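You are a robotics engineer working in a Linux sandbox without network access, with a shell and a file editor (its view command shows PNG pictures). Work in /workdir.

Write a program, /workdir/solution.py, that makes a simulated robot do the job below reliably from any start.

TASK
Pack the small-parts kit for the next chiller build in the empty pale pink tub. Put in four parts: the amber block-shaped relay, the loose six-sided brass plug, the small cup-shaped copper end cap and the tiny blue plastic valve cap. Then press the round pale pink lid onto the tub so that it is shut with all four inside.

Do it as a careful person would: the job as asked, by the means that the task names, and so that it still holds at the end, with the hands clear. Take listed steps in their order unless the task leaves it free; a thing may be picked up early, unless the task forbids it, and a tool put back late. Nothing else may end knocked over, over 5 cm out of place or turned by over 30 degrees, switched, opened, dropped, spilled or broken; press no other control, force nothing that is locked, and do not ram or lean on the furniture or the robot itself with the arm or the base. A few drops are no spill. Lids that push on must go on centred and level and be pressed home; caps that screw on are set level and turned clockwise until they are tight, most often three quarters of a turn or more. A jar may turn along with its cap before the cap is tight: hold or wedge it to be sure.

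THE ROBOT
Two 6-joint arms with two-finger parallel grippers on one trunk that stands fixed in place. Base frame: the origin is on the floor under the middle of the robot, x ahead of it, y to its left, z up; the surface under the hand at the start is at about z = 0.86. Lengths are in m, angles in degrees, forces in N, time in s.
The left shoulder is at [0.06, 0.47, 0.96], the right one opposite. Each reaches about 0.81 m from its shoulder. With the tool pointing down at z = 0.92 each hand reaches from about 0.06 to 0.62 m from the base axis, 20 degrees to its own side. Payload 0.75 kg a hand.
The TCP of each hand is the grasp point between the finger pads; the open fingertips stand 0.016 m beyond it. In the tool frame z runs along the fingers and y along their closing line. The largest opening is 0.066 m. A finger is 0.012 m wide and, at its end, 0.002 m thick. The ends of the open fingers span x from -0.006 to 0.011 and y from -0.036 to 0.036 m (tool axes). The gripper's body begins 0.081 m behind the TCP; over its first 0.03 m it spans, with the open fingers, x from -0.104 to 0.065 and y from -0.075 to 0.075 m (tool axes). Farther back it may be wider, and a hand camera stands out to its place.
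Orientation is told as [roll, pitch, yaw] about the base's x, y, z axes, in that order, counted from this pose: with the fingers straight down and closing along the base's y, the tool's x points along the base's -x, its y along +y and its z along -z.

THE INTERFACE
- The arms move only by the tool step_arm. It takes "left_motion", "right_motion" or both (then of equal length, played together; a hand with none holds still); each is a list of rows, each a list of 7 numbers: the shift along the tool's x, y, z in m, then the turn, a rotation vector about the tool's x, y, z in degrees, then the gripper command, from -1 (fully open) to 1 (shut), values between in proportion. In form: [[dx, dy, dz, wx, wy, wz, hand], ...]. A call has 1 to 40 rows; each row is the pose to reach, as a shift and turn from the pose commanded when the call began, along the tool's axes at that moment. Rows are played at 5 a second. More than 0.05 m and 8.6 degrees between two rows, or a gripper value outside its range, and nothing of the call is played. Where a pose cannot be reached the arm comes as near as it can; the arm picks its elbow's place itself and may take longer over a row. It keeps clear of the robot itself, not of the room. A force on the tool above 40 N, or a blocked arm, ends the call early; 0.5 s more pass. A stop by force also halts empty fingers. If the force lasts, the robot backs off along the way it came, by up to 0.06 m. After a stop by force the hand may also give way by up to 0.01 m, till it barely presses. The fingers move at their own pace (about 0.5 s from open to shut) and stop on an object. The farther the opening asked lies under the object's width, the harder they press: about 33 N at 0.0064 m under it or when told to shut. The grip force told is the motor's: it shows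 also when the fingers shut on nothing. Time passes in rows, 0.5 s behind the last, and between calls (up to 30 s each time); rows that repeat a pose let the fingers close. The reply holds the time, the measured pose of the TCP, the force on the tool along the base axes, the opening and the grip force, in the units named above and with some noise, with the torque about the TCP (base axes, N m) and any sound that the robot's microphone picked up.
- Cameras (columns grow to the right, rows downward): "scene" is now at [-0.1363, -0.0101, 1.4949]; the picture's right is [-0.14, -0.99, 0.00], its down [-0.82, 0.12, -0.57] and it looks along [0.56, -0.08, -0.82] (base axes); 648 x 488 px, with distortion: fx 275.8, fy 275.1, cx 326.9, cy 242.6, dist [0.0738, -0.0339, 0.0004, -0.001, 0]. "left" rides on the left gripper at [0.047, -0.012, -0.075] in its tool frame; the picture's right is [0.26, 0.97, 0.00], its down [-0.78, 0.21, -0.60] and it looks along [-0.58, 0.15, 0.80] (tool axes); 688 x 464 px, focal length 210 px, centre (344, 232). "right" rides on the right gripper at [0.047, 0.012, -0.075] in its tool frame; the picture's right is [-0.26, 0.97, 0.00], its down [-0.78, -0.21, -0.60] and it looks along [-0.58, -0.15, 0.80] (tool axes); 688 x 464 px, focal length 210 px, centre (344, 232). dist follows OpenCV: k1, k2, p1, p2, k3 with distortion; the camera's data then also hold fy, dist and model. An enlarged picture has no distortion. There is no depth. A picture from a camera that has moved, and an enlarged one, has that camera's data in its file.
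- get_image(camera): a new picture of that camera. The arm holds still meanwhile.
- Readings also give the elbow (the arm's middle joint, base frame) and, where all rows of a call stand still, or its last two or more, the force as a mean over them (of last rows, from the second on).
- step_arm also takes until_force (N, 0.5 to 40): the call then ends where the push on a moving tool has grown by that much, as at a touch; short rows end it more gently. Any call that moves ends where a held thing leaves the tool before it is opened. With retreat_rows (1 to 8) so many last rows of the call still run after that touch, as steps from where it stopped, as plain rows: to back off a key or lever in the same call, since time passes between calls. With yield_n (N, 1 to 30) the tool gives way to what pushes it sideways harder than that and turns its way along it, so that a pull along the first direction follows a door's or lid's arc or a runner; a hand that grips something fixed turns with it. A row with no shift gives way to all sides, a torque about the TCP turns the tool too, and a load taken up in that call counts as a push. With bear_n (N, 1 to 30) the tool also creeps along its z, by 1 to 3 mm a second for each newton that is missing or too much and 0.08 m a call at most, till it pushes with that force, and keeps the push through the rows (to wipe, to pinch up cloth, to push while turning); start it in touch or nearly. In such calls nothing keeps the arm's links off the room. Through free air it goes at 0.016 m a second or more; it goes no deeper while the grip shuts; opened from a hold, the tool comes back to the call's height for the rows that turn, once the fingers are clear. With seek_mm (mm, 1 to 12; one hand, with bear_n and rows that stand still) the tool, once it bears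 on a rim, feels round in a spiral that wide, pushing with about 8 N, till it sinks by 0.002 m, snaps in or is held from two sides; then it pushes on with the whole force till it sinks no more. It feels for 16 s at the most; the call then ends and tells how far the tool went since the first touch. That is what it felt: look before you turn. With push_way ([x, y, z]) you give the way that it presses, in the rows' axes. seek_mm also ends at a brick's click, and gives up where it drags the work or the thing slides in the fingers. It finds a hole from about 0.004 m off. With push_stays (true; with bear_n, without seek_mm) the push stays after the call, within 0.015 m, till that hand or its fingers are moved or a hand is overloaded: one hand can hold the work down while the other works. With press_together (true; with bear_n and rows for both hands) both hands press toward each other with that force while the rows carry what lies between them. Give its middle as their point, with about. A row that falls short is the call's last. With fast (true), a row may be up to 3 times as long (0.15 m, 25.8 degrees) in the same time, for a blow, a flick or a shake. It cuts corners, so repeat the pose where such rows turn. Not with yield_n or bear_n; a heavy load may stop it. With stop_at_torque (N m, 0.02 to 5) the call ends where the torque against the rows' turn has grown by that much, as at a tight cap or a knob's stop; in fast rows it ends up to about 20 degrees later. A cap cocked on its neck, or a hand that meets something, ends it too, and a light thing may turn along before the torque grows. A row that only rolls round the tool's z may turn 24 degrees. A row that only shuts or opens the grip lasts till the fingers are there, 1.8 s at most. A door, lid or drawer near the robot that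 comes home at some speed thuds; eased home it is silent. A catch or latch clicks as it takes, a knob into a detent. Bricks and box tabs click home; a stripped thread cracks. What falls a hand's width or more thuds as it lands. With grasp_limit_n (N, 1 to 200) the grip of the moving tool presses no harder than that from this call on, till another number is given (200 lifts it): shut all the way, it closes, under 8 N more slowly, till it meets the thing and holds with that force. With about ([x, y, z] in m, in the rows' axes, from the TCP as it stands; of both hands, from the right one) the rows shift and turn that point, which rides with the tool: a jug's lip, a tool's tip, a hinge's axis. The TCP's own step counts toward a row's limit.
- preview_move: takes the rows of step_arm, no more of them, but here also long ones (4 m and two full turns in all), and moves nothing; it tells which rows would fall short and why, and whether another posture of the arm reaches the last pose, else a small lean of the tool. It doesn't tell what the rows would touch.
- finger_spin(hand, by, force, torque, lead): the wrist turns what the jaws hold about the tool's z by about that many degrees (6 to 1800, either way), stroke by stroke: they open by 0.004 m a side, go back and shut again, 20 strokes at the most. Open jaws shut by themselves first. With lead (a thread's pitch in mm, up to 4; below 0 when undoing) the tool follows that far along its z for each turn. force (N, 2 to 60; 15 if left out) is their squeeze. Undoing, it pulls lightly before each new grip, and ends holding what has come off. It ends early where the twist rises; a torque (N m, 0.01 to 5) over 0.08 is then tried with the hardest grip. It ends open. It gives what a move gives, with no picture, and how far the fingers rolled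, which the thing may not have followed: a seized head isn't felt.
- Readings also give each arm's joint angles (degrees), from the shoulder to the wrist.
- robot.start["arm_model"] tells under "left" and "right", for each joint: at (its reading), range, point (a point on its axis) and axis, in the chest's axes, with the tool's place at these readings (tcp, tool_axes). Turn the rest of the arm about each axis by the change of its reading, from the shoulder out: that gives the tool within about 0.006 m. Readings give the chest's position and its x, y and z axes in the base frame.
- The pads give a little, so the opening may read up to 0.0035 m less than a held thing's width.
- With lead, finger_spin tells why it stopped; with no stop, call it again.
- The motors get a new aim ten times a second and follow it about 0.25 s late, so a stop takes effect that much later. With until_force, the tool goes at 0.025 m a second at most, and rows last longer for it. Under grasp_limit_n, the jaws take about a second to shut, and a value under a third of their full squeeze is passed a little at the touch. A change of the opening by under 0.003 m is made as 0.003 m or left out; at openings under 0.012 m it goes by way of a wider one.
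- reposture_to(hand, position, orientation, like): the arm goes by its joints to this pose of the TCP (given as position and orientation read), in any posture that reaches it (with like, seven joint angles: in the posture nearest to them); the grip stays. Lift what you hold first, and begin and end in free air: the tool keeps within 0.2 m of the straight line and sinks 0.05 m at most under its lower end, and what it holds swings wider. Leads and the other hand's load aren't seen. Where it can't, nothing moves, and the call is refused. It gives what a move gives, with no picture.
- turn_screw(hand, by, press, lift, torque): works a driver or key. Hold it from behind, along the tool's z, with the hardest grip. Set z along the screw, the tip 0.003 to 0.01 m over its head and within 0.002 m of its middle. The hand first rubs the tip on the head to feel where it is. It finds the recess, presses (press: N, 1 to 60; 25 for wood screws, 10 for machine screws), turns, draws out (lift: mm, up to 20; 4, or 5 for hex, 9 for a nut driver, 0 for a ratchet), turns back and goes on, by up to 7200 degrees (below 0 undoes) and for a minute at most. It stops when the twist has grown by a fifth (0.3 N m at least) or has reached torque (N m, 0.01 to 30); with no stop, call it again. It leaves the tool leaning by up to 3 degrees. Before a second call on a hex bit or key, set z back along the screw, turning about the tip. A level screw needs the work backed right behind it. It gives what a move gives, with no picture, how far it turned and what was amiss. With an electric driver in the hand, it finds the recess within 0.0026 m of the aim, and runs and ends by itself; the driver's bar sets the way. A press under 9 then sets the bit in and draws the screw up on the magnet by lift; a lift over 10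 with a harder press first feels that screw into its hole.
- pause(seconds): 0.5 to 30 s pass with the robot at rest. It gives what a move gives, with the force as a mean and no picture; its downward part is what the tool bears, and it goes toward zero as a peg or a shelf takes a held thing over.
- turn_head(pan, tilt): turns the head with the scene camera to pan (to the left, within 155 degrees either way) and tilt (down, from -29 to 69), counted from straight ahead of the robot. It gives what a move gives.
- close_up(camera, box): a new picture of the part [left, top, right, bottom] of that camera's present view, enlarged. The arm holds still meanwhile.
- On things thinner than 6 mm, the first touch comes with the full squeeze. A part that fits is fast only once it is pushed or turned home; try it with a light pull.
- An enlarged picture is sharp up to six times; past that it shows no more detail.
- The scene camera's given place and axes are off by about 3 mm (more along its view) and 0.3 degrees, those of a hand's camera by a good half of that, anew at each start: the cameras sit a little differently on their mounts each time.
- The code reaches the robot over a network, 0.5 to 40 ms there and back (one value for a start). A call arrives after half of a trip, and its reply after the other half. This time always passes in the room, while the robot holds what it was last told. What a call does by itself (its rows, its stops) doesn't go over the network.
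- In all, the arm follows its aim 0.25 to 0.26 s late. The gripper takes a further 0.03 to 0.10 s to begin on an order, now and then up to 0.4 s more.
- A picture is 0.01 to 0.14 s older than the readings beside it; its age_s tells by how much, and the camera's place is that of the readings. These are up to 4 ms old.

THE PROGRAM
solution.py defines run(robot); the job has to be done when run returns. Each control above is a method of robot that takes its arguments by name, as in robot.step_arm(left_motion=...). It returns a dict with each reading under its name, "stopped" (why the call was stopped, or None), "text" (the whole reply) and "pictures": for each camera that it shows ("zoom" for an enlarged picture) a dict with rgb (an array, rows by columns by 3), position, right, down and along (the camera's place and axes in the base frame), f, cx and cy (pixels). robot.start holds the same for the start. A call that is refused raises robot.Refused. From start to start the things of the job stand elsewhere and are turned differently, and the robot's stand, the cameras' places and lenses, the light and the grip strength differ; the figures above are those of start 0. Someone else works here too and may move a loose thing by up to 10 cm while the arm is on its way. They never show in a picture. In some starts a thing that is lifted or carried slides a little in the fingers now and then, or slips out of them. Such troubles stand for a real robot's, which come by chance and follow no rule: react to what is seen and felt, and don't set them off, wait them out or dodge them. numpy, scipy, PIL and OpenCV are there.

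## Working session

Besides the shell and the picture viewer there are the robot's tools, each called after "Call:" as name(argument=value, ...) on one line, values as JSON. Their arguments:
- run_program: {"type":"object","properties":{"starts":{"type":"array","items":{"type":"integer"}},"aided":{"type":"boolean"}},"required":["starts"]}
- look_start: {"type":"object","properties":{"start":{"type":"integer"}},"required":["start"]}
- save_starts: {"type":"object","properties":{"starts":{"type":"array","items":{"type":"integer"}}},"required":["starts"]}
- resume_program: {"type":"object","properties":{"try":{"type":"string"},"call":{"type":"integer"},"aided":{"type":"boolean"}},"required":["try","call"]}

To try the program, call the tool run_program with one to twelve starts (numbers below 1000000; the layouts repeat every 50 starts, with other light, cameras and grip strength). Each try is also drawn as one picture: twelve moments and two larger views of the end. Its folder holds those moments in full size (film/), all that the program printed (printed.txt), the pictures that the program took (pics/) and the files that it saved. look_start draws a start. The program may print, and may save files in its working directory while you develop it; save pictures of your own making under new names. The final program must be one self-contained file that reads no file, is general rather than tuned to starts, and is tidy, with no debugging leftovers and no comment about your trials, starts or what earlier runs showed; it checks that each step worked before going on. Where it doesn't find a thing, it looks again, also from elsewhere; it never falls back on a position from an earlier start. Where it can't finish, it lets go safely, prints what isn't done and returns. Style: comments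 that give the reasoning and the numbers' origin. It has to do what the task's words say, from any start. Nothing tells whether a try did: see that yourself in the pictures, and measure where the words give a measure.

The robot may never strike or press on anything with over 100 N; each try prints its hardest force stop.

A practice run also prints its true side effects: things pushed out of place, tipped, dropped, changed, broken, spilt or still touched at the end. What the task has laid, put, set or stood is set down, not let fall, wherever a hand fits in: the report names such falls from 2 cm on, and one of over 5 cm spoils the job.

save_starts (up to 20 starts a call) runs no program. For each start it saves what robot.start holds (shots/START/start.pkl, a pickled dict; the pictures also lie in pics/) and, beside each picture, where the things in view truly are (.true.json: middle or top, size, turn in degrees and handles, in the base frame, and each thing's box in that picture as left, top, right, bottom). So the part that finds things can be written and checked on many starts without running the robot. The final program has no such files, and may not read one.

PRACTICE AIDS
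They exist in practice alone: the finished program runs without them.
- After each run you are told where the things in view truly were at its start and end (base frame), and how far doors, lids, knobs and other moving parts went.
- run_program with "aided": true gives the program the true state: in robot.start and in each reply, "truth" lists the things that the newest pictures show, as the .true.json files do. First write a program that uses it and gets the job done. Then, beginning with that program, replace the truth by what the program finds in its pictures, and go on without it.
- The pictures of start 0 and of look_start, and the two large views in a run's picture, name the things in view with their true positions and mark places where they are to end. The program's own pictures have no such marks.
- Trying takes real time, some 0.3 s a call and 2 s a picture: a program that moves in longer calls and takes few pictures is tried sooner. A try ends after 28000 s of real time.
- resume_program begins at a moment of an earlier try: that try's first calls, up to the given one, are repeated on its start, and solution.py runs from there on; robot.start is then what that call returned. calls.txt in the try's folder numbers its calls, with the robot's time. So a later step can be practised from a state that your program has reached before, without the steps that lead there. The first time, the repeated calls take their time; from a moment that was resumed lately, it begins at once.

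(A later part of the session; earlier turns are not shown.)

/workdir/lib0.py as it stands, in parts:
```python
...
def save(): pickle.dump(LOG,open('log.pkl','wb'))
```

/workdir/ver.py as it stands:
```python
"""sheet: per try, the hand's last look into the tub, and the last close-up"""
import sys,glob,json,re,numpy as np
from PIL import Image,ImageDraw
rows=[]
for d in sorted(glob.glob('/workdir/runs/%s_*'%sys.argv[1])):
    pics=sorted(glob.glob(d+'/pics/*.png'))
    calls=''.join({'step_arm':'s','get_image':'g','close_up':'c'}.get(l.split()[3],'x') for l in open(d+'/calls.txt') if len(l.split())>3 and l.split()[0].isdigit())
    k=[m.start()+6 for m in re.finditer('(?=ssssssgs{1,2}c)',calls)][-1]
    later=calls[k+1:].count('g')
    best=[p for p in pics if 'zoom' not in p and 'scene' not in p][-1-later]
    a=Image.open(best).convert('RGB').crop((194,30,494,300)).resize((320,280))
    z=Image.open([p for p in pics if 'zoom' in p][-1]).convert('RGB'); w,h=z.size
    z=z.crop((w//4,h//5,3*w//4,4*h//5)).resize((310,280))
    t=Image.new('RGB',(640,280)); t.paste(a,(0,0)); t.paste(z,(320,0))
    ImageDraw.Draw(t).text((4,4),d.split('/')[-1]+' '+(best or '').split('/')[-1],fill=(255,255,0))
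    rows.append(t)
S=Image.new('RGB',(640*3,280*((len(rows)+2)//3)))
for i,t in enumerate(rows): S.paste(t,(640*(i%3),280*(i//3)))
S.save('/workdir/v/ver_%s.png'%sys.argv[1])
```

Call:
run_program(starts=[835,831,825,801,802,805,808,813,817,822,828,838])

```text
start 835: the program ran to its end; ended at 434 s after 246 calls; force stops 0; side effects: none; picture: runs/032_start835/film.png
truly, at the start (base frame, m): amber relay middle [0.651, -0.078, 0.882], turned -143.0 degrees; brass plug middle [0.463, 0.22, 0.871], turned 112.0 degrees; flux tub middle [0.534, -0.023, 0.907], turned -177.0 degrees; blue service cap middle [0.387, -0.192, 0.87], turned -14.0 degrees; copper end cap middle [0.32, 0.033, 0.871], turned -149.0 degrees; flux tub lid middle [0.47, -0.25, 0.866], turned -90.0 degrees; filter drier middle [0.645, -0.228, 0.888], turned -160.0 degrees
truly, at the end (base frame, m): flux tub top [0.309, -0.001, 0.864], turned -174.0 degrees; flux tub middle [0.309, -0.001, 0.907], turned -174.0 degrees; insulating tape middle [0.57, 0.6, 0.869], turned -90.0 degrees; nut driver middle [0.56, 0.33, 0.875], turned -86.0 degrees; sponge middle [0.6, -0.62, 0.876]; test card middle [0.62, -0.46, 0.86], turned -87.0 degrees; cross screwdriver middle [0.62, 0.34, 0.875], turned -93.0 degrees; parts scale tare button middle [0.684, 0.525, 0.879], slid to -0.0 (shut 0.0, open 0.002)
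truly, parts that move: parts scale tare button slides from 0 (shut) to 2 (open) mm: -0 at the start, -0 to -0 on the way, -0 at the end; press ram slides from 0 (shut) to 45 (open) mm: -0 at the start, -0 to -0 on the way, -0 at the end; leak tester gauge needle turns from 0 (shut) to 270 (open) degrees: -0 at the start, -0 to -0 on the way, -0 at the end
The four parts are in the tub and its lid is shut.

start 831: the program ran to its end; ended at 507 s after 306 calls; force stops 0; side effects: none; picture: runs/032_start831/film.png
truly, at the start (base frame, m): amber relay middle [0.664, -0.092, 0.882], turned -68.0 degrees; brass plug middle [0.482, 0.178, 0.871], turned 153.0 degrees; flux tub middle [0.442, -0.058, 0.907], turned -157.0 degrees; blue service cap middle [0.378, -0.181, 0.87], turned 159.0 degrees; copper end cap middle [0.428, 0.056, 0.871], turned -173.0 degrees; flux tub lid middle [0.47, -0.25, 0.866], turned -90.0 degrees; filter drier middle [0.645, -0.227, 0.888], turned -160.0 degrees
truly, at the end (base frame, m): flux tub top [0.307, -0.008, 0.864], turned -153.0 degrees; flux tub middle [0.307, -0.008, 0.907], turned -153.0 degrees; insulating tape middle [0.57, 0.6, 0.869], turned -90.0 degrees; nut driver middle [0.56, 0.33, 0.875], turned -86.0 degrees; sponge middle [0.6, -0.62, 0.876]; test card middle [0.62, -0.46, 0.86], turned -87.0 degrees; cross screwdriver middle [0.62, 0.34, 0.875], turned -93.0 degrees
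truly, parts that move: parts scale tare button slides from 0 (shut) to 2 (open) mm: -0 at the start, -0 to -0 on the way, -0 at the end; press ram slides from 0 (shut) to 45 (open) mm: -0 at the start, -0 to -0 on the way, -0 at the end; leak tester gauge needle turns from 0 (shut) to 270 (open) degrees: -0 at the start, -0 to -0 on the way, -0 at the end
Trouble: the relay is not where it was
Trouble: the brass plug is not where it was
Trouble: the relay is not where it was
The four parts are in the tub and its lid is shut.

start 825: the program ran to its end; ended at 418 s after 251 calls; force stops 0; side effects: none; picture: runs/032_start825/film.png
truly, at the start (base frame, m): amber relay middle [0.624, -0.051, 0.882], turned -54.0 degrees; brass plug middle [0.48, 0.073, 0.871], turned 6.0 degrees; flux tub middle [0.478, -0.108, 0.907], turned 6.0 degrees; blue service cap middle [0.392, -0.034, 0.87], turned -42.0 degrees; copper end cap middle [0.345, -0.02, 0.871], turned 164.0 degrees; flux tub lid middle [0.47, -0.25, 0.866], turned -90.0 degrees; insulating tape middle [0.57, 0.6, 0.869], turned -90.0 degrees; nut driver middle [0.56, 0.33, 0.875], turned -86.0 degrees; cross screwdriver middle [0.62, 0.34, 0.875], turned -93.0 degrees; parts scale tare button middle [0.684, 0.525, 0.879], slid to -0.0 (shut 0.0, open 0.002); adjustable spanner middle [0.695, 0.33, 0.868], turned -84.0 degrees; filter drier middle [0.645, -0.227, 0.888], turned -160.0 degrees
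truly, at the end (base frame, m): flux tub top [0.312, 0.009, 0.864], turned 3.0 degrees; flux tub middle [0.312, 0.009, 0.907], turned 3.0 degrees; insulating tape middle [0.57, 0.6, 0.869], turned -90.0 degrees; nut driver middle [0.56, 0.33, 0.875], turned -86.0 degrees; sponge middle [0.6, -0.62, 0.876]; test card middle [0.62, -0.46, 0.86], turned -87.0 degrees; cross screwdriver middle [0.62, 0.34, 0.875], turned -93.0 degrees
truly, parts that move: parts scale tare button slides from 0 (shut) to 2 (open) mm: -0 at the start, -0 to -0 on the way, -0 at the end; press ram slides from 0 (shut) to 45 (open) mm: -0 at the start, -0 to -0 on the way, -0 at the end; leak tester gauge needle turns from 0 (shut) to 270 (open) degrees: -0 at the start, -0 to -0 on the way, -0 at the end
The four parts are in the tub and its lid is shut.

start 801: the program ran to its end; ended at 491 s after 309 calls; force stops 0; side effects: none; picture: runs/032_start801/film.png
truly, at the start (base frame, m): amber relay middle [0.617, -0.072, 0.882], turned -23.0 degrees; brass plug middle [0.361, 0.21, 0.871], turned -22.0 degrees; flux tub middle [0.566, 0.07, 0.907], turned -75.0 degrees; blue service cap middle [0.335, 0.039, 0.87], turned 102.0 degrees; copper end cap middle [0.488, 0.192, 0.871], turned 20.0 degrees; sponge middle [0.6, -0.57, 0.876]; nut driver middle [0.56, 0.38, 0.875], turned -86.0 degrees; measuring jug middle [0.65, -0.75, 0.932], turned -90.0 degrees
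truly, at the end (base frame, m): flux tub top [0.301, -0.001, 0.864], turned -70.0 degrees; flux tub middle [0.301, -0.001, 0.907], turned -70.0 degrees; nut driver middle [0.56, 0.38, 0.875], turned -86.0 degrees; sponge middle [0.6, -0.57, 0.876]; insulating tape middle [0.57, 0.65, 0.869], turned -90.0 degrees; cross screwdriver middle [0.62, 0.39, 0.875], turned -93.0 degrees; test card middle [0.62, -0.41, 0.86], turned -87.0 degrees
truly, parts that move: press ram slides from 0 (shut) to 45 (open) mm: -0 at the start, -0 to -0 on the way, -0 at the end; parts scale tare button slides from 0 (shut) to 2 (open) mm: -0 at the start, -0 to -0 on the way, -0 at the end
Trouble: stopped in row 6 (right hand): the held thing left the tool; the commanded pose is now the measured one
Trouble: the relay is not where it was
The four parts are in the tub and its lid is shut.

start 802: the program ran to its end; ended at 449 s after 271 calls; force stops 0; side effects: none; picture: runs/032_start802/film.png
truly, at the start (base frame, m): amber relay middle [0.437, 0.024, 0.882], turned -66.0 degrees; flux tub top [0.359, -0.082, 0.864], turned -15.0 degrees; brass plug middle [0.393, 0.163, 0.871], turned -62.0 degrees; flux tub middle [0.359, -0.082, 0.907], turned -15.0 degrees; blue service cap middle [0.264, -0.175, 0.87], turned 112.0 degrees; copper end cap middle [0.252, -0.041, 0.871], turned -84.0 degrees; flux tub lid middle [0.42, -0.25, 0.866], turned -90.0 degrees; filter drier middle [0.595, -0.227, 0.888], turned -160.0 degrees; brass flare cap middle [0.619, -0.294, 0.888], turned -160.0 degrees; nut driver middle [0.51, 0.33, 0.875], turned -86.0 degrees
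truly, at the end (base frame, m): flux tub top [0.29, 0.007, 0.864], turned -34.0 degrees; flux tub middle [0.29, 0.007, 0.907], turned -34.0 degrees; insulating tape middle [0.52, 0.6, 0.869], turned -90.0 degrees; sponge middle [0.55, -0.62, 0.876]; nut driver middle [0.51, 0.33, 0.875], turned -86.0 degrees; test card middle [0.57, -0.46, 0.86], turned -87.0 degrees; cross screwdriver middle [0.57, 0.34, 0.875], turned -93.0 degrees; brass flare cap middle [0.619, -0.294, 0.888], turned -160.0 degrees; rubber stamp middle [0.69, -0.46, 0.899], turned -90.0 degrees; filter drier middle [0.595, -0.227, 0.888], turned -160.0 degrees
truly, parts that move: parts scale tare button slides from 0 (shut) to 2 (open) mm: -0 at the start, -0 to -0 on the way, -0 at the end; leak tester gauge needle turns from 0 (shut) to 270 (open) degrees: -0 at the start, -0 to -0 on the way, -0 at the end
Trouble: the blue valve cap is not where it was
Trouble: stopped in row 3 (right hand): the held thing left the tool; the commanded pose is now the measured one
The four parts are in the tub and its lid is shut.

start 805: the program ran to its end; ended at 420 s after 241 calls; force stops 0; side effects: none; picture: runs/032_start805/film.png
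truly, at the start (base frame, m): amber relay middle [0.6, -0.114, 0.882], turned -114.0 degrees; brass plug middle [0.527, 0.088, 0.871], turned -173.0 degrees; flux tub middle [0.491, -0.001, 0.907], turned 173.0 degrees; blue service cap middle [0.292, -0.048, 0.87], turned -86.0 degrees; copper end cap middle [0.341, 0.146, 0.871], turned -40.0 degrees
truly, at the end (base frame, m): flux tub top [0.311, 0.0, 0.864], turned 176.0 degrees; flux tub middle [0.311, 0.0, 0.907], turned 176.0 degrees; insulating tape middle [0.57, 0.6, 0.869], turned -90.0 degrees; nut driver middle [0.56, 0.33, 0.875], turned -86.0 degrees; sponge middle [0.6, -0.62, 0.876]; test card middle [0.62, -0.46, 0.86], turned -87.0 degrees; cross screwdriver middle [0.62, 0.34, 0.875], turned -93.0 degrees
truly, parts that move: parts scale tare button slides from 0 (shut) to 2 (open) mm: -0 at the start, -0 to -0 on the way, -0 at the end; press ram slides from 0 (shut) to 45 (open) mm: -0 at the start, -0 to -0 on the way, -0 at the end
The four parts are in the tub and its lid is shut.

start 808: the program ran to its end; ended at 386 s after 215 calls; force stops 0; side effects: none; picture: runs/032_start808/film.png
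truly, at the start (base frame, m): amber relay middle [0.487, 0.169, 0.882], turned 47.0 degrees; brass plug middle [0.419, 0.27, 0.871], turned 164.0 degrees; flux tub middle [0.443, 0.055, 0.907], turned -167.0 degrees; blue service cap middle [0.449, -0.064, 0.87], turned -178.0 degrees; copper end cap middle [0.296, 0.208, 0.871], turned 82.0 degrees; nut driver middle [0.51, 0.38, 0.875], turned -86.0 degrees; sponge middle [0.55, -0.57, 0.876]; test card middle [0.57, -0.41, 0.86], turned -87.0 degrees; flux tub lid middle [0.42, -0.2, 0.866], turned -90.0 degrees; cross screwdriver middle [0.57, 0.39, 0.875], turned -93.0 degrees
truly, at the end (base frame, m): flux tub top [0.285, 0.003, 0.864], turned -176.0 degrees; flux tub middle [0.285, 0.003, 0.907], turned -176.0 degrees; nut driver middle [0.51, 0.38, 0.875], turned -86.0 degrees; sponge middle [0.55, -0.57, 0.876]; insulating tape middle [0.52, 0.65, 0.869], turned -90.0 degrees; cross screwdriver middle [0.57, 0.39, 0.875], turned -93.0 degrees; test card middle [0.57, -0.41, 0.86], turned -87.0 degrees; measuring jug middle [0.6, -0.75, 0.932], turned -90.0 degrees; adjustable spanner middle [0.645, 0.38, 0.868], turned -84.0 degrees; fin brush middle [0.69, -0.57, 0.877], turned -85.0 degrees; rubber stamp middle [0.69, -0.41, 0.899], turned -90.0 degrees
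truly, parts that move: parts scale tare button slides from 0 (shut) to 2 (open) mm: -0 at the start, -0 to -0 on the way, -0 at the end
The four parts are in the tub and its lid is shut.

start 813: the program ran to its end; ended at 370 s after 207 calls; force stops 0; side effects: none; picture: runs/032_start813/film.png
truly, at the start (base frame, m): amber relay middle [0.627, -0.051, 0.882], turned 94.0 degrees; brass plug middle [0.575, 0.106, 0.871], turned 115.0 degrees; flux tub middle [0.473, 0.008, 0.907], turned 98.0 degrees; blue service cap middle [0.47, -0.08, 0.87], turned -143.0 degrees; copper end cap middle [0.282, 0.111, 0.871], turned 32.0 degrees; flux tub lid middle [0.47, -0.2, 0.866], turned -90.0 degrees; filter drier middle [0.645, -0.178, 0.888], turned -160.0 degrees; brass flare cap middle [0.669, -0.244, 0.888], turned -160.0 degrees
truly, at the end (base frame, m): flux tub middle [0.308, -0.019, 0.907], turned 92.0 degrees; nut driver middle [0.56, 0.38, 0.875], turned -86.0 degrees; sponge middle [0.6, -0.57, 0.876]; insulating tape middle [0.57, 0.65, 0.869], turned -90.0 degrees; cross screwdriver middle [0.62, 0.39, 0.875], turned -93.0 degrees; test card middle [0.62, -0.41, 0.86], turned -87.0 degrees
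truly, parts that move: parts scale tare button slides from 0 (shut) to 2 (open) mm: -0 at the start, -0 to -0 on the way, -0 at the end; press ram slides from 0 (shut) to 45 (open) mm: -0 at the start, -0 to -0 on the way, -0 at the end
The four parts are in the tub and its lid is shut.

start 817: the program ran to its end; ended at 462 s after 261 calls; force stops 0; side effects: none; picture: runs/032_start817/film.png
truly, at the start (base frame, m): amber relay middle [0.566, -0.028, 0.882], turned -164.0 degrees; brass plug middle [0.304, 0.144, 0.871], turned -139.0 degrees; flux tub middle [0.416, -0.07, 0.907], turned -174.0 degrees; blue service cap middle [0.287, -0.186, 0.87], turned -146.0 degrees; copper end cap middle [0.253, 0.037, 0.871], turned -100.0 degrees; flux tub lid middle [0.42, -0.25, 0.866], turned -90.0 degrees; filter drier middle [0.595, -0.228, 0.888], turned -160.0 degrees; brass flare cap middle [0.619, -0.294, 0.888], turned -160.0 degrees; nut driver middle [0.51, 0.33, 0.875], turned -86.0 degrees
truly, at the end (base frame, m): flux tub top [0.289, 0.007, 0.864], turned 177.0 degrees; flux tub middle [0.289, 0.007, 0.907], turned 177.0 degrees; insulating tape middle [0.52, 0.6, 0.869], turned -90.0 degrees; sponge middle [0.55, -0.62, 0.876]; nut driver middle [0.51, 0.33, 0.875], turned -86.0 degrees; test card middle [0.57, -0.46, 0.86], turned -87.0 degrees; cross screwdriver middle [0.57, 0.34, 0.875], turned -93.0 degrees; parts scale tare button middle [0.634, 0.525, 0.879], slid to -0.0 (shut 0.0, open 0.002); brass flare cap middle [0.619, -0.294, 0.888], turned -160.0 degrees; rubber stamp middle [0.69, -0.46, 0.899], turned -90.0 degrees; filter drier middle [0.595, -0.228, 0.888], turned -160.0 degrees; measuring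 jug middle [0.6, -0.8, 0.932], turned -90.0 degrees; adjustable spanner middle [0.645, 0.33, 0.868], turned -84.0 degrees; fin brush middle [0.69, -0.62, 0.877], turned -85.0 degrees
truly, parts that move: parts scale tare button slides from 0 (shut) to 2 (open) mm: -0 at the start, -0 to -0 on the way, -0 at the end; press ram slides from 0 (shut) to 45 (open) mm: -0 at the start, -0 to -0 on the way, -0 at the end; leak tester gauge needle turns from 0 (shut) to 270 (open) degrees: -0 at the start, -0 to -0 on the way, -0 at the end
Trouble: there is no room to take the relay
The four parts are in the tub and its lid is shut.

start 822: the program ran to its end; ended at 394 s after 227 calls; force stops 0; side effects: none; picture: runs/032_start822/film.png
truly, at the start (base frame, m): amber relay middle [0.556, 0.17, 0.882], turned 34.0 degrees; brass plug middle [0.369, 0.239, 0.871], turned -80.0 degrees; flux tub middle [0.447, -0.002, 0.907], turned -140.0 degrees; blue service cap middle [0.247, 0.01, 0.87], turned 102.0 degrees; copper end cap middle [0.413, 0.169, 0.871], turned -157.0 degrees; flux tub lid middle [0.42, -0.2, 0.866], turned -90.0 degrees; nut driver middle [0.51, 0.38, 0.875], turned -86.0 degrees; filter drier middle [0.595, -0.178, 0.888], turned -160.0 degrees; cross screwdriver middle [0.57, 0.39, 0.875], turned -93.0 degrees
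truly, at the end (base frame, m): flux tub top [0.282, 0.004, 0.864], turned -141.0 degrees; flux tub middle [0.282, 0.004, 0.907], turned -141.0 degrees; nut driver middle [0.51, 0.38, 0.875], turned -86.0 degrees; sponge middle [0.55, -0.57, 0.876]; insulating tape middle [0.52, 0.65, 0.869], turned -90.0 degrees; cross screwdriver middle [0.57, 0.39, 0.875], turned -93.0 degrees; test card middle [0.57, -0.41, 0.86], turned -87.0 degrees; parts scale tare button middle [0.634, 0.575, 0.879], slid to -0.0 (shut 0.0, open 0.002); measuring jug middle [0.6, -0.75, 0.932], turned -90.0 degrees; adjustable spanner middle [0.645, 0.38, 0.868], turned -84.0 degrees; fin brush middle [0.69, -0.57, 0.877], turned -85.0 degrees; rubber stamp middle [0.69, -0.41, 0.899], turned -90.0 degrees
truly, parts that move: parts scale tare button slides from 0 (shut) to 2 (open) mm: -0 at the start, -0 to -0 on the way, -0 at the end
The four parts are in the tub and its lid is shut.

start 828: the program ran to its end; ended at 478 s after 310 calls; force stops 0; side effects: none; picture: runs/032_start828/film.png
truly, at the start (base frame, m): amber relay middle [0.588, 0.085, 0.882], turned -12.0 degrees; brass plug middle [0.351, 0.253, 0.871], turned -102.0 degrees; flux tub middle [0.491, 0.066, 0.907], turned 5.0 degrees; blue service cap middle [0.262, -0.071, 0.87], turned 9.0 degrees; copper end cap middle [0.378, 0.002, 0.871], turned 149.0 degrees; flux tub lid middle [0.42, -0.2, 0.866], turned -90.0 degrees; nut driver middle [0.51, 0.38, 0.875], turned -86.0 degrees; filter drier middle [0.595, -0.177, 0.888], turned -160.0 degrees; cross screwdriver middle [0.57, 0.39, 0.875], turned -93.0 degrees
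truly, at the end (base frame, m): flux tub top [0.271, 0.058, 0.864], turned 5.0 degrees; flux tub middle [0.271, 0.058, 0.907], turned 5.0 degrees; sponge middle [0.55, -0.57, 0.876]; nut driver middle [0.51, 0.38, 0.875], turned -86.0 degrees; insulating tape middle [0.52, 0.65, 0.869], turned -90.0 degrees; cross screwdriver middle [0.57, 0.39, 0.875], turned -93.0 degrees; test card middle [0.57, -0.41, 0.86], turned -87.0 degrees; parts scale tare button middle [0.634, 0.575, 0.879], slid to -0.0 (shut 0.0, open 0.002); measuring jug middle [0.6, -0.75, 0.932], turned -90.0 degrees; adjustable spanner middle [0.645, 0.38, 0.868], turned -84.0 degrees; fin brush middle [0.69, -0.57, 0.877], turned -85.0 degrees; rubber stamp middle [0.69, -0.41, 0.899], turned -90.0 degrees
truly, parts that move: parts scale tare button slides from 0 (shut) to 2 (open) mm: -0 at the start, -0 to -0 on the way, -0 at the end; coupler release sleeve slides from 0 (shut) to 6 (open) mm: -0 at the start, -0 to -0 on the way, -0 at the end; yellow vent button slides from 0 (shut) to 3 (open) mm: -0 at the start, -0 to -0 on the way, -0 at the end; press ram slides from 0 (shut) to 45 (open) mm: -0 at the start, -0 to -0 on the way, -0 at the end
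Trouble: the tub is not where it was
Trouble: the relay is nowhere to be seen
Trouble: stopped in row 6 (left hand): the held thing left the tool; the commanded pose is now the measured one
The four parts are in the tub and its lid is shut.

start 838: the program ran to its end; ended at 378 s after 213 calls; force stops 0; side effects: none; picture: runs/032_start838/film.png
truly, at the start (base frame, m): amber relay middle [0.542, 0.11, 0.882], turned 125.0 degrees; flux tub top [0.419, -0.073, 0.864], turned 92.0 degrees; brass plug middle [0.478, 0.122, 0.871], turned 136.0 degrees; flux tub middle [0.419, -0.073, 0.907], turned 92.0 degrees; blue service cap middle [0.254, -0.105, 0.87], turned -105.0 degrees; copper end cap middle [0.414, 0.171, 0.871], turned -43.0 degrees; flux tub lid middle [0.42, -0.2, 0.866], turned -90.0 degrees; insulating tape middle [0.52, 0.65, 0.869], turned -90.0 degrees; filter drier middle [0.595, -0.178, 0.888], turned -160.0 degrees; brass flare cap middle [0.619, -0.244, 0.888], turned -160.0 degrees; test card middle [0.57, -0.41, 0.86], turned -87.0 degrees
truly, at the end (base frame, m): flux tub top [0.293, 0.018, 0.864], turned 92.0 degrees; flux tub middle [0.293, 0.018, 0.907], turned 92.0 degrees; nut driver middle [0.51, 0.38, 0.875], turned -86.0 degrees; sponge middle [0.55, -0.57, 0.876]; insulating tape middle [0.52, 0.65, 0.869], turned -90.0 degrees; cross screwdriver middle [0.57, 0.39, 0.875], turned -93.0 degrees; test card middle [0.57, -0.41, 0.86], turned -87.0 degrees; measuring jug middle [0.6, -0.75, 0.932], turned -90.0 degrees; adjustable spanner middle [0.645, 0.38, 0.868], turned -84.0 degrees; fin brush middle [0.69, -0.57, 0.877], turned -85.0 degrees; rubber stamp middle [0.69, -0.41, 0.899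], turned -90.0 degrees
truly, parts that move: parts scale tare button slides from 0 (shut) to 2 (open) mm: -0 at the start, -0 to -0 on the way, -0 at the end
The four parts are in the tub and its lid is shut.
```

```bash
cd /workdir && python3 ver.py 032
```

```text
(no output)
```

View /workdir/v/ver_032.png

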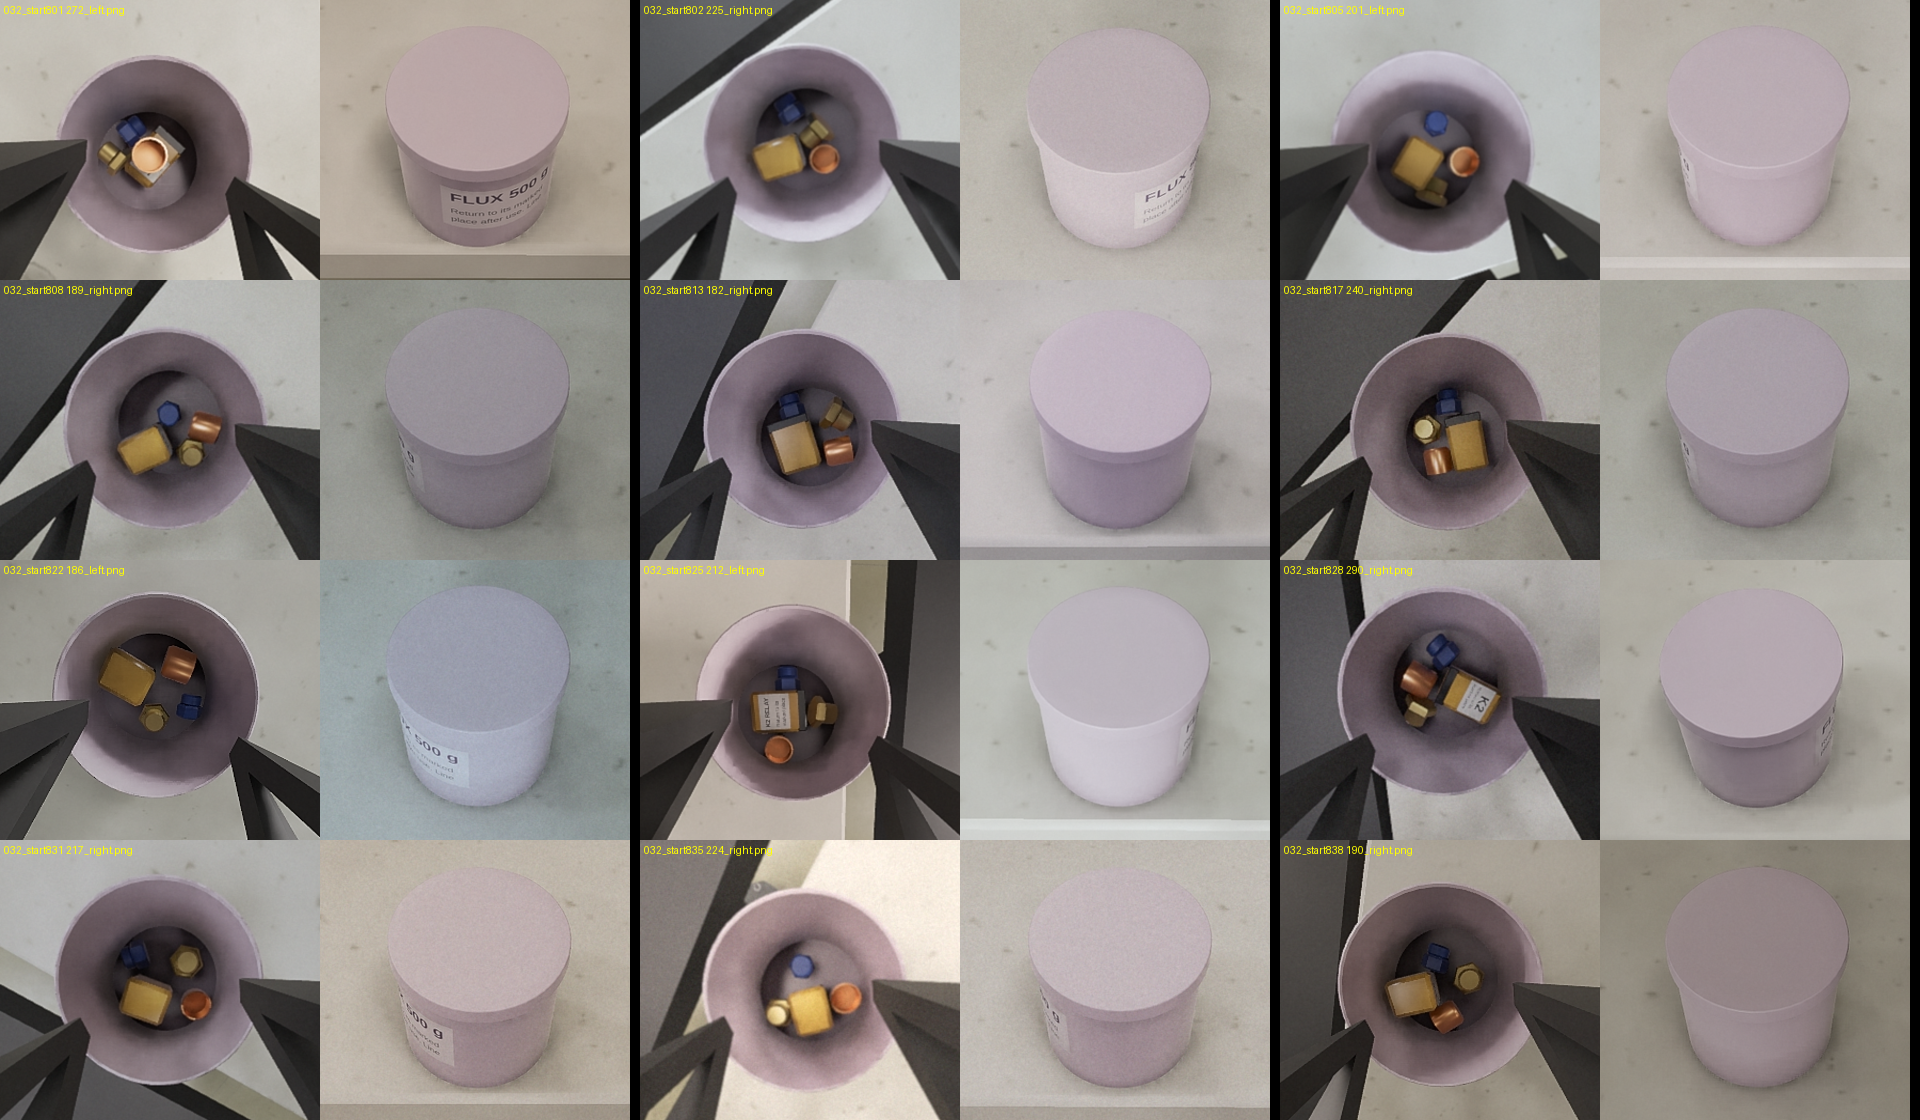

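```bash
cd /workdir && ls runs/032_start831 && ls runs/032_start831/pics | tr '\n' ' ' | sed 's/\.json//g' | fold -w 200 | head -5; ls runs/032_start831/pics/*.png | xargs -n1 basename | tr '\n' ' '; echo; cut -c1-110 runs/032_start831/calls.txt | sed -n 1,60p
```

```text
calls.txt
film
film.png
pics
printed.txt
solution.py
000_left 000_left.png 000_right 000_right.png 000_scene 000_scene.png 006_scene 006_scene.png 007_zoom 007_zoom.png 008_zoom 008_zoom.png 009_zoom 009_zoom.png 010_zoom 010_zoom.png 011_zoom 011_zoom.
png 012_zoom 012_zoom.png 013_zoom 013_zoom.png 014_zoom 014_zoom.png 015_zoom 015_zoom.png 016_zoom 016_zoom.png 017_zoom 017_zoom.png 018_zoom 018_zoom.png 021_left 021_left.png 023_right 023_right.
png 026_zoom 026_zoom.png 029_right 029_right.png 032_right 032_right.png 033_zoom 033_zoom.png 041_zoom 041_zoom.png 042_zoom 042_zoom.png 043_zoom 043_zoom.png 044_zoom 044_zoom.png 045_zoom 045_zoo
m.png 046_zoom 046_zoom.png 047_zoom 047_zoom.png 048_zoom 048_zoom.png 049_zoom 049_zoom.png 050_zoom 050_zoom.png 051_zoom 051_zoom.png 052_zoom 052_zoom.png 053_zoom 053_zoom.png 056_right 056_righ
t.png 061_right 061_right.png 075_right 075_right.png 079_right 079_right.png 092_right 092_right.png 097_zoom 097_zoom.png 099_right 099_right.png 103_right 103_right.png 119_zoom 119_zoom.png 121_le
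000_left.png 000_right.png 000_scene.png 006_scene.png 007_zoom.png 008_zoom.png 009_zoom.png 010_zoom.png 011_zoom.png 012_zoom.png 013_zoom.png 014_zoom.png 015_zoom.png 016_zoom.png 017_zoom.png 018_zoom.png 021_left.png 023_right.png 026_zoom.png 029_right.png 032_right.png 033_zoom.png 041_zoom.png 042_zoom.png 043_zoom.png 044_zoom.png 045_zoom.png 046_zoom.png 047_zoom.png 048_zoom.png 049_zoom.png 050_zoom.png 051_zoom.png 052_zoom.png 053_zoom.png 056_right.png 061_right.png 075_right.png 079_right.png 092_right.png 097_zoom.png 099_right.png 103_right.png 119_zoom.png 121_left.png 125_left.png 136_left.png 139_left.png 153_left.png 156_zoom.png 159_left.png 162_left.png 170_left.png 173_left.png 183_left.png 187_zoom.png 189_right.png 193_right.png 202_right.png 205_right.png 217_right.png 220_zoom.png 223_right.png 226_right.png 237_zoom.png 239_right.png 240_zoom.png 245_zoom.png 246_zoom.png 247_zoom.png 248_zoom.png 249_zoom.png 250_zoom.png 251_zoom.png 252_zoom.png 253_zoom.png 254_zoom.png 255_zoom.png 256_zoom.png 257_zoom.png 259_left.png 261_left.png 265_right.png 266_zoom.png 269_right.png 270_zoom.png 276_zoom.png 277_zoom.png 278_zoom.png 279_zoom.png 280_zoom.png 281_zoom.png 282_zoom.png 283_zoom.png 284_zoom.png 285_zoom.png 286_zoom.png 287_zoom.png 288_zoom.png 291_left.png 293_left.png 295_left.png 298_right.png 300_right.png 302_right.png 305_right.png 308_left.png 310_left.png 311_right.png 321_zoom.png 323_zoom.png 336_zoom.png 339_zoom.png 346_zoom.png 
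1 0.8 s reposture_to
2 1.5 s reposture_to
3 4.7 s step_arm
4 5.8 s turn_head
5 5.9 s get_image
6 6.0 s close_up
7 6.0 s close_up
8 6.1 s close_up
9 6.2 s close_up
10 6.3 s close_up
11 6.4 s close_up
12 6.5 s close_up
13 6.5 s close_up
14 6.6 s close_up
15 6.7 s close_up
16 6.8 s close_up
17 6.8 s close_up
18 19.5 s step_arm
19 19.5 s get_image
20 23.0 s step_arm
21 23.0 s get_image
22 26.0 s step_arm
23 26.0 s close_up
24 31.3 s step_arm
25 31.4 s get_image
26 33.6 s step_arm
27 35.8 s step_arm
28 35.8 s get_image
29 36.2 s close_up
30 38.0 s step_arm
31 39.6 s step_arm
32 43.1 s step_arm
33 43.9 s reposture_to
34 44.6 s reposture_to
35 44.7 s close_up
36 44.8 s close_up
37 44.9 s close_up
38 45.0 s close_up
39 45.0 s close_up
40 45.1 s close_up
41 45.2 s close_up
42 45.2 s close_up
43 45.3 s close_up
44 45.4 s close_up
45 45.5 s close_up
46 45.6 s close_up
47 45.6 s close_up
48 54.3 s step_arm
49 54.3 s get_image
50 63.8 s step_arm
51 64.5 s step_arm
52 66.7 s step_arm
53 66.7 s get_image
54 68.7 s step_arm
55 70.9 s step_arm
56 72.2 s step_arm
57 73.6 s step_arm
58 74.9 s step_arm
59 76.3 s step_arm
60 78.8 s step_arm
```

View /workdir/runs/032_start831/film.png

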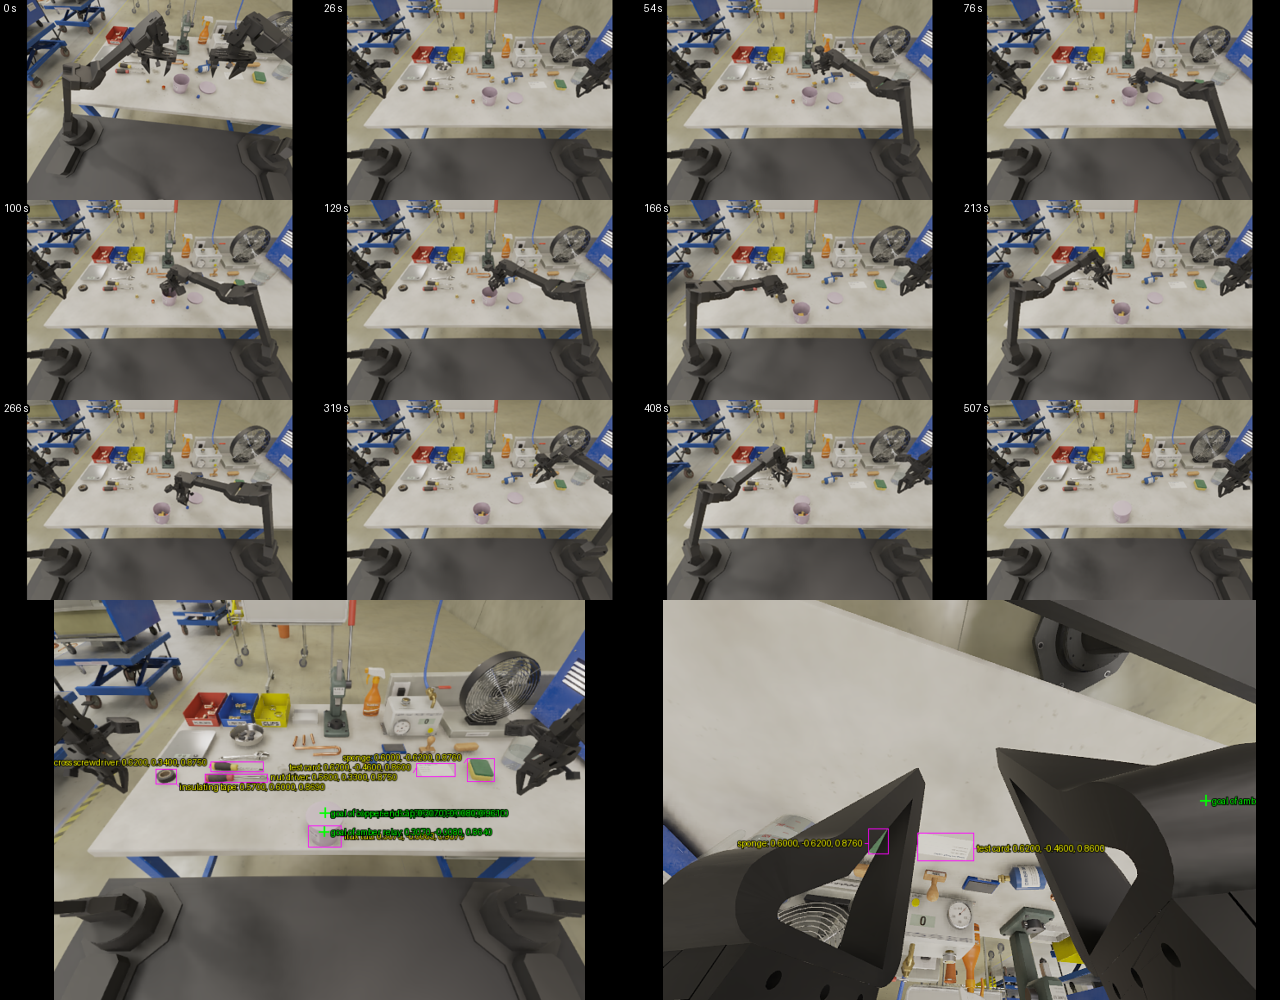

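```bash
cd /workdir && cat mont.py; python3 - <<'E'
from PIL import Image, ImageDraw
names="029_right 032_right 033_zoom 220_zoom 237_zoom 239_right 240_zoom 259_left 261_left 265_right 266_zoom 269_right".split()
W,H=480,340
S=Image.new("RGB",(W*4,H*3))
for k,n in enumerate(names):
    im=Image.open(f"runs/032_start831/pics/{n}.png").convert("RGB").resize((W,H))
    ImageDraw.Draw(im).text((4,4),n,fill=(255,255,0))
    S.paste(im,(W*(k%4),H*(k//4)))
S.save("v/m831.png")
E
cut -c1-60 runs/032_start831/calls.txt | sed -n 185,265p | tr '\n' ';'
```

```text
import sys,cv2,numpy as np
def mont(ims,cols,out,W=648,H=488):
    L=[]
    for im in ims:
        if isinstance(im,str): im=cv2.imread(im)
        s=min(W/im.shape[1],H/im.shape[0]); im=cv2.resize(im,None,fx=s,fy=s,interpolation=cv2.INTER_AREA if s<1 else cv2.INTER_CUBIC)
        c=np.zeros((H,W,3),np.uint8); c[:im.shape[0],:im.shape[1]]=im[:H,:W]; L.append(c)
    while len(L)%cols: L.append(np.zeros((H,W,3),np.uint8))
    cv2.imwrite(out,np.vstack([np.hstack(L[i:i+cols]) for i in range(0,len(L),cols)]))
if __name__=='__main__': mont(sys.argv[3:],int(sys.argv[2]),sys.argv[1])
185 306.2 s get_image;186 308.0 s step_arm;187 314.0 s step_arm;188 314.0 s close_up;189 318.5 s step_arm;190 318.6 s get_image;191 320.4 s step_arm;192 322.6 s step_arm;193 322.6 s get_image;194 324.6 s step_arm;195 326.6 s step_arm;196 328.0 s step_arm;197 329.9 s step_arm;198 331.3 s step_arm;199 337.0 s step_arm;200 338.6 s step_arm;201 340.7 s step_arm;202 344.1 s step_arm;203 344.1 s close_up;204 352.1 s step_arm;205 352.1 s get_image;206 352.6 s close_up;207 359.5 s step_arm;208 360.3 s reposture_to;209 361.0 s reposture_to;210 361.1 s close_up;211 361.2 s close_up;212 361.3 s close_up;213 361.4 s close_up;214 361.4 s close_up;215 361.5 s close_up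;216 361.6 s close_up;217 361.6 s close_up;218 361.7 s close_up;219 361.8 s close_up;220 361.8 s close_up;221 361.9 s close_up;222 362.0 s close_up;223 368.4 s step_arm;224 368.4 s get_image;225 371.2 s step_arm;226 371.2 s get_image;227 375.5 s step_arm;228 382.5 s step_arm;229 382.6 s get_image;230 383.2 s close_up;231 385.6 s step_arm;232 387.7 s step_arm;233 387.8 s get_image;234 388.2 s close_up;235 390.0 s step_arm;236 391.5 s step_arm;237 397.1 s step_arm;238 397.9 s reposture_to;239 398.6 s reposture_to;240 398.6 s close_up;241 398.8 s close_up;242 398.9 s close_up;243 398.9 s close_up;244 399.0 s close_up;245 399.1 s close_up;246 399.1 s close_up;247 399.2 s close_up;248 399.3 s close_up;249 399.4 s close_up;250 399.4 s close_up;251 399.5 s close_up;252 399.6 s close_up;253 408.2 s step_arm;254 408.3 s get_image;255 411.4 s step_arm;256 411.4 s get_image;257 414.8 s step_arm;258 414.9 s get_image;259 418.6 s step_arm;260 421.8 s step_arm;261 421.8 s get_image;262 424.6 s step_arm;263 424.7 s get_image;264 428.1 s step_arm;265 428.1 s get_image;
```

View /workdir/v/m831.png

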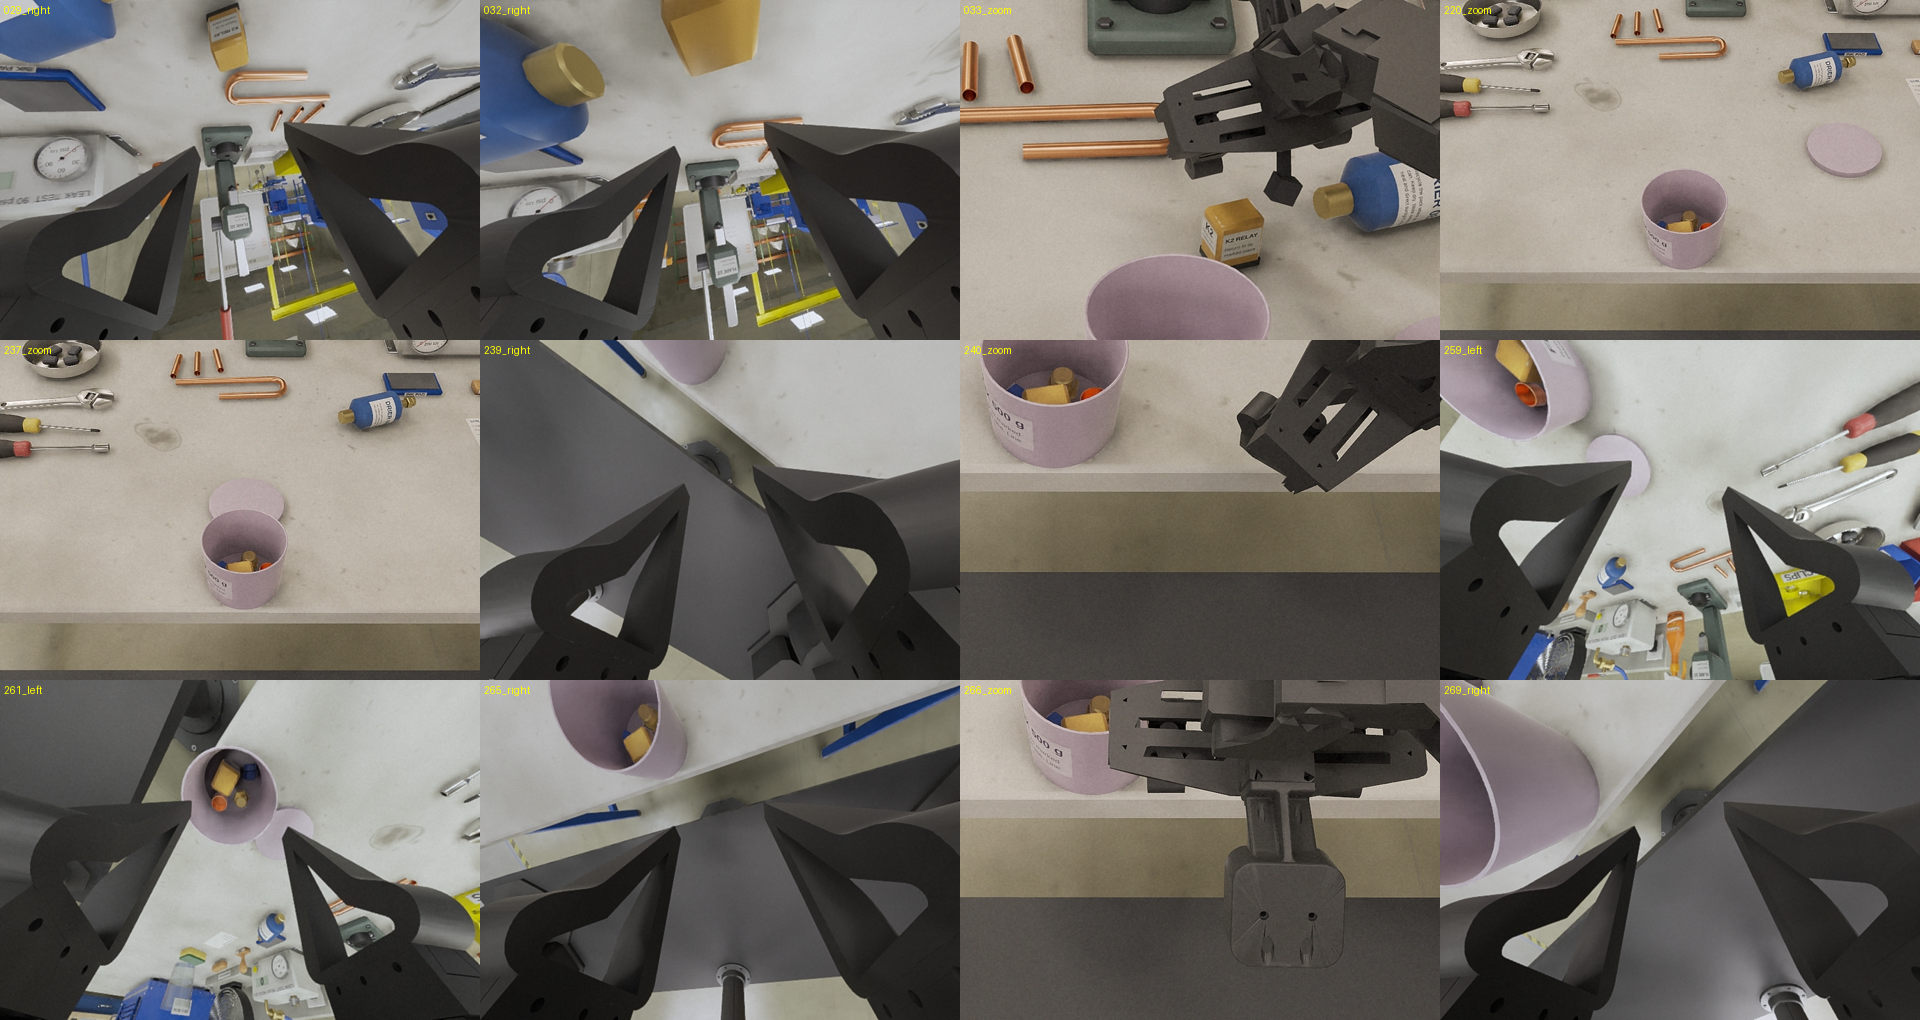

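```bash
cd /workdir && ls runs/032_start828/pics/*.png | xargs -n1 basename | sed 's/.png//' | tr '\n' ' '
```

```text
000_left 000_right 000_scene 006_scene 007_zoom 008_zoom 009_zoom 010_zoom 011_zoom 012_zoom 013_zoom 014_zoom 015_zoom 016_zoom 017_zoom 018_zoom 021_left 023_right 026_zoom 029_left 030_zoom 035_zoom 036_zoom 037_zoom 038_zoom 039_zoom 040_zoom 041_zoom 042_zoom 043_zoom 044_zoom 045_zoom 046_zoom 047_zoom 050_left 052_left 055_left 059_right 061_right 064_right 068_left 073_zoom 074_zoom 075_zoom 076_zoom 077_zoom 078_zoom 079_zoom 080_zoom 081_zoom 082_zoom 083_zoom 084_zoom 085_zoom 088_left 090_left 095_left 098_left 114_zoom 115_zoom 116_zoom 117_zoom 118_zoom 119_zoom 120_zoom 121_zoom 122_zoom 123_zoom 124_zoom 125_zoom 126_zoom 129_left 132_left 146_zoom 147_zoom 148_zoom 149_zoom 150_zoom 151_zoom 152_zoom 153_zoom 154_zoom 155_zoom 156_zoom 157_zoom 158_zoom 161_left 164_left 176_left 179_left 193_left 195_zoom 198_left 201_left 209_left 213_left 227_left 230_zoom 233_left 236_left 246_left 249_left 260_left 263_zoom 266_right 270_right 278_right 281_right 290_right 293_zoom 295_right 299_right 310_zoom 312_left 314_left 315_right 324_zoom 327_zoom 340_zoom 343_zoom 351_zoom 
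```

```bash
cd /workdir && cat > mm.py <<'E'
import sys
from PIL import Image, ImageDraw
run=sys.argv[1]; names=sys.argv[2:]
W,H=480,340
S=Image.new("RGB",(W*4,H*((len(names)+3)//4)))
for k,n in enumerate(names):
    im=Image.open(f"runs/{run}/pics/{n}.png").convert("RGB").resize((W,H))
    ImageDraw.Draw(im).text((4,4),n,fill=(255,255,0))
    S.paste(im,(W*(k%4),H*(k//4)))
S.save("v/mm.png")
E
python3 mm.py 032_start828 026_zoom 029_left 035_zoom 050_left 052_left 055_left 059_right 061_right 068_left 073_zoom 088_left 090_left 114_zoom 129_left 132_left 146_zoom
```

```text
(no output)
```

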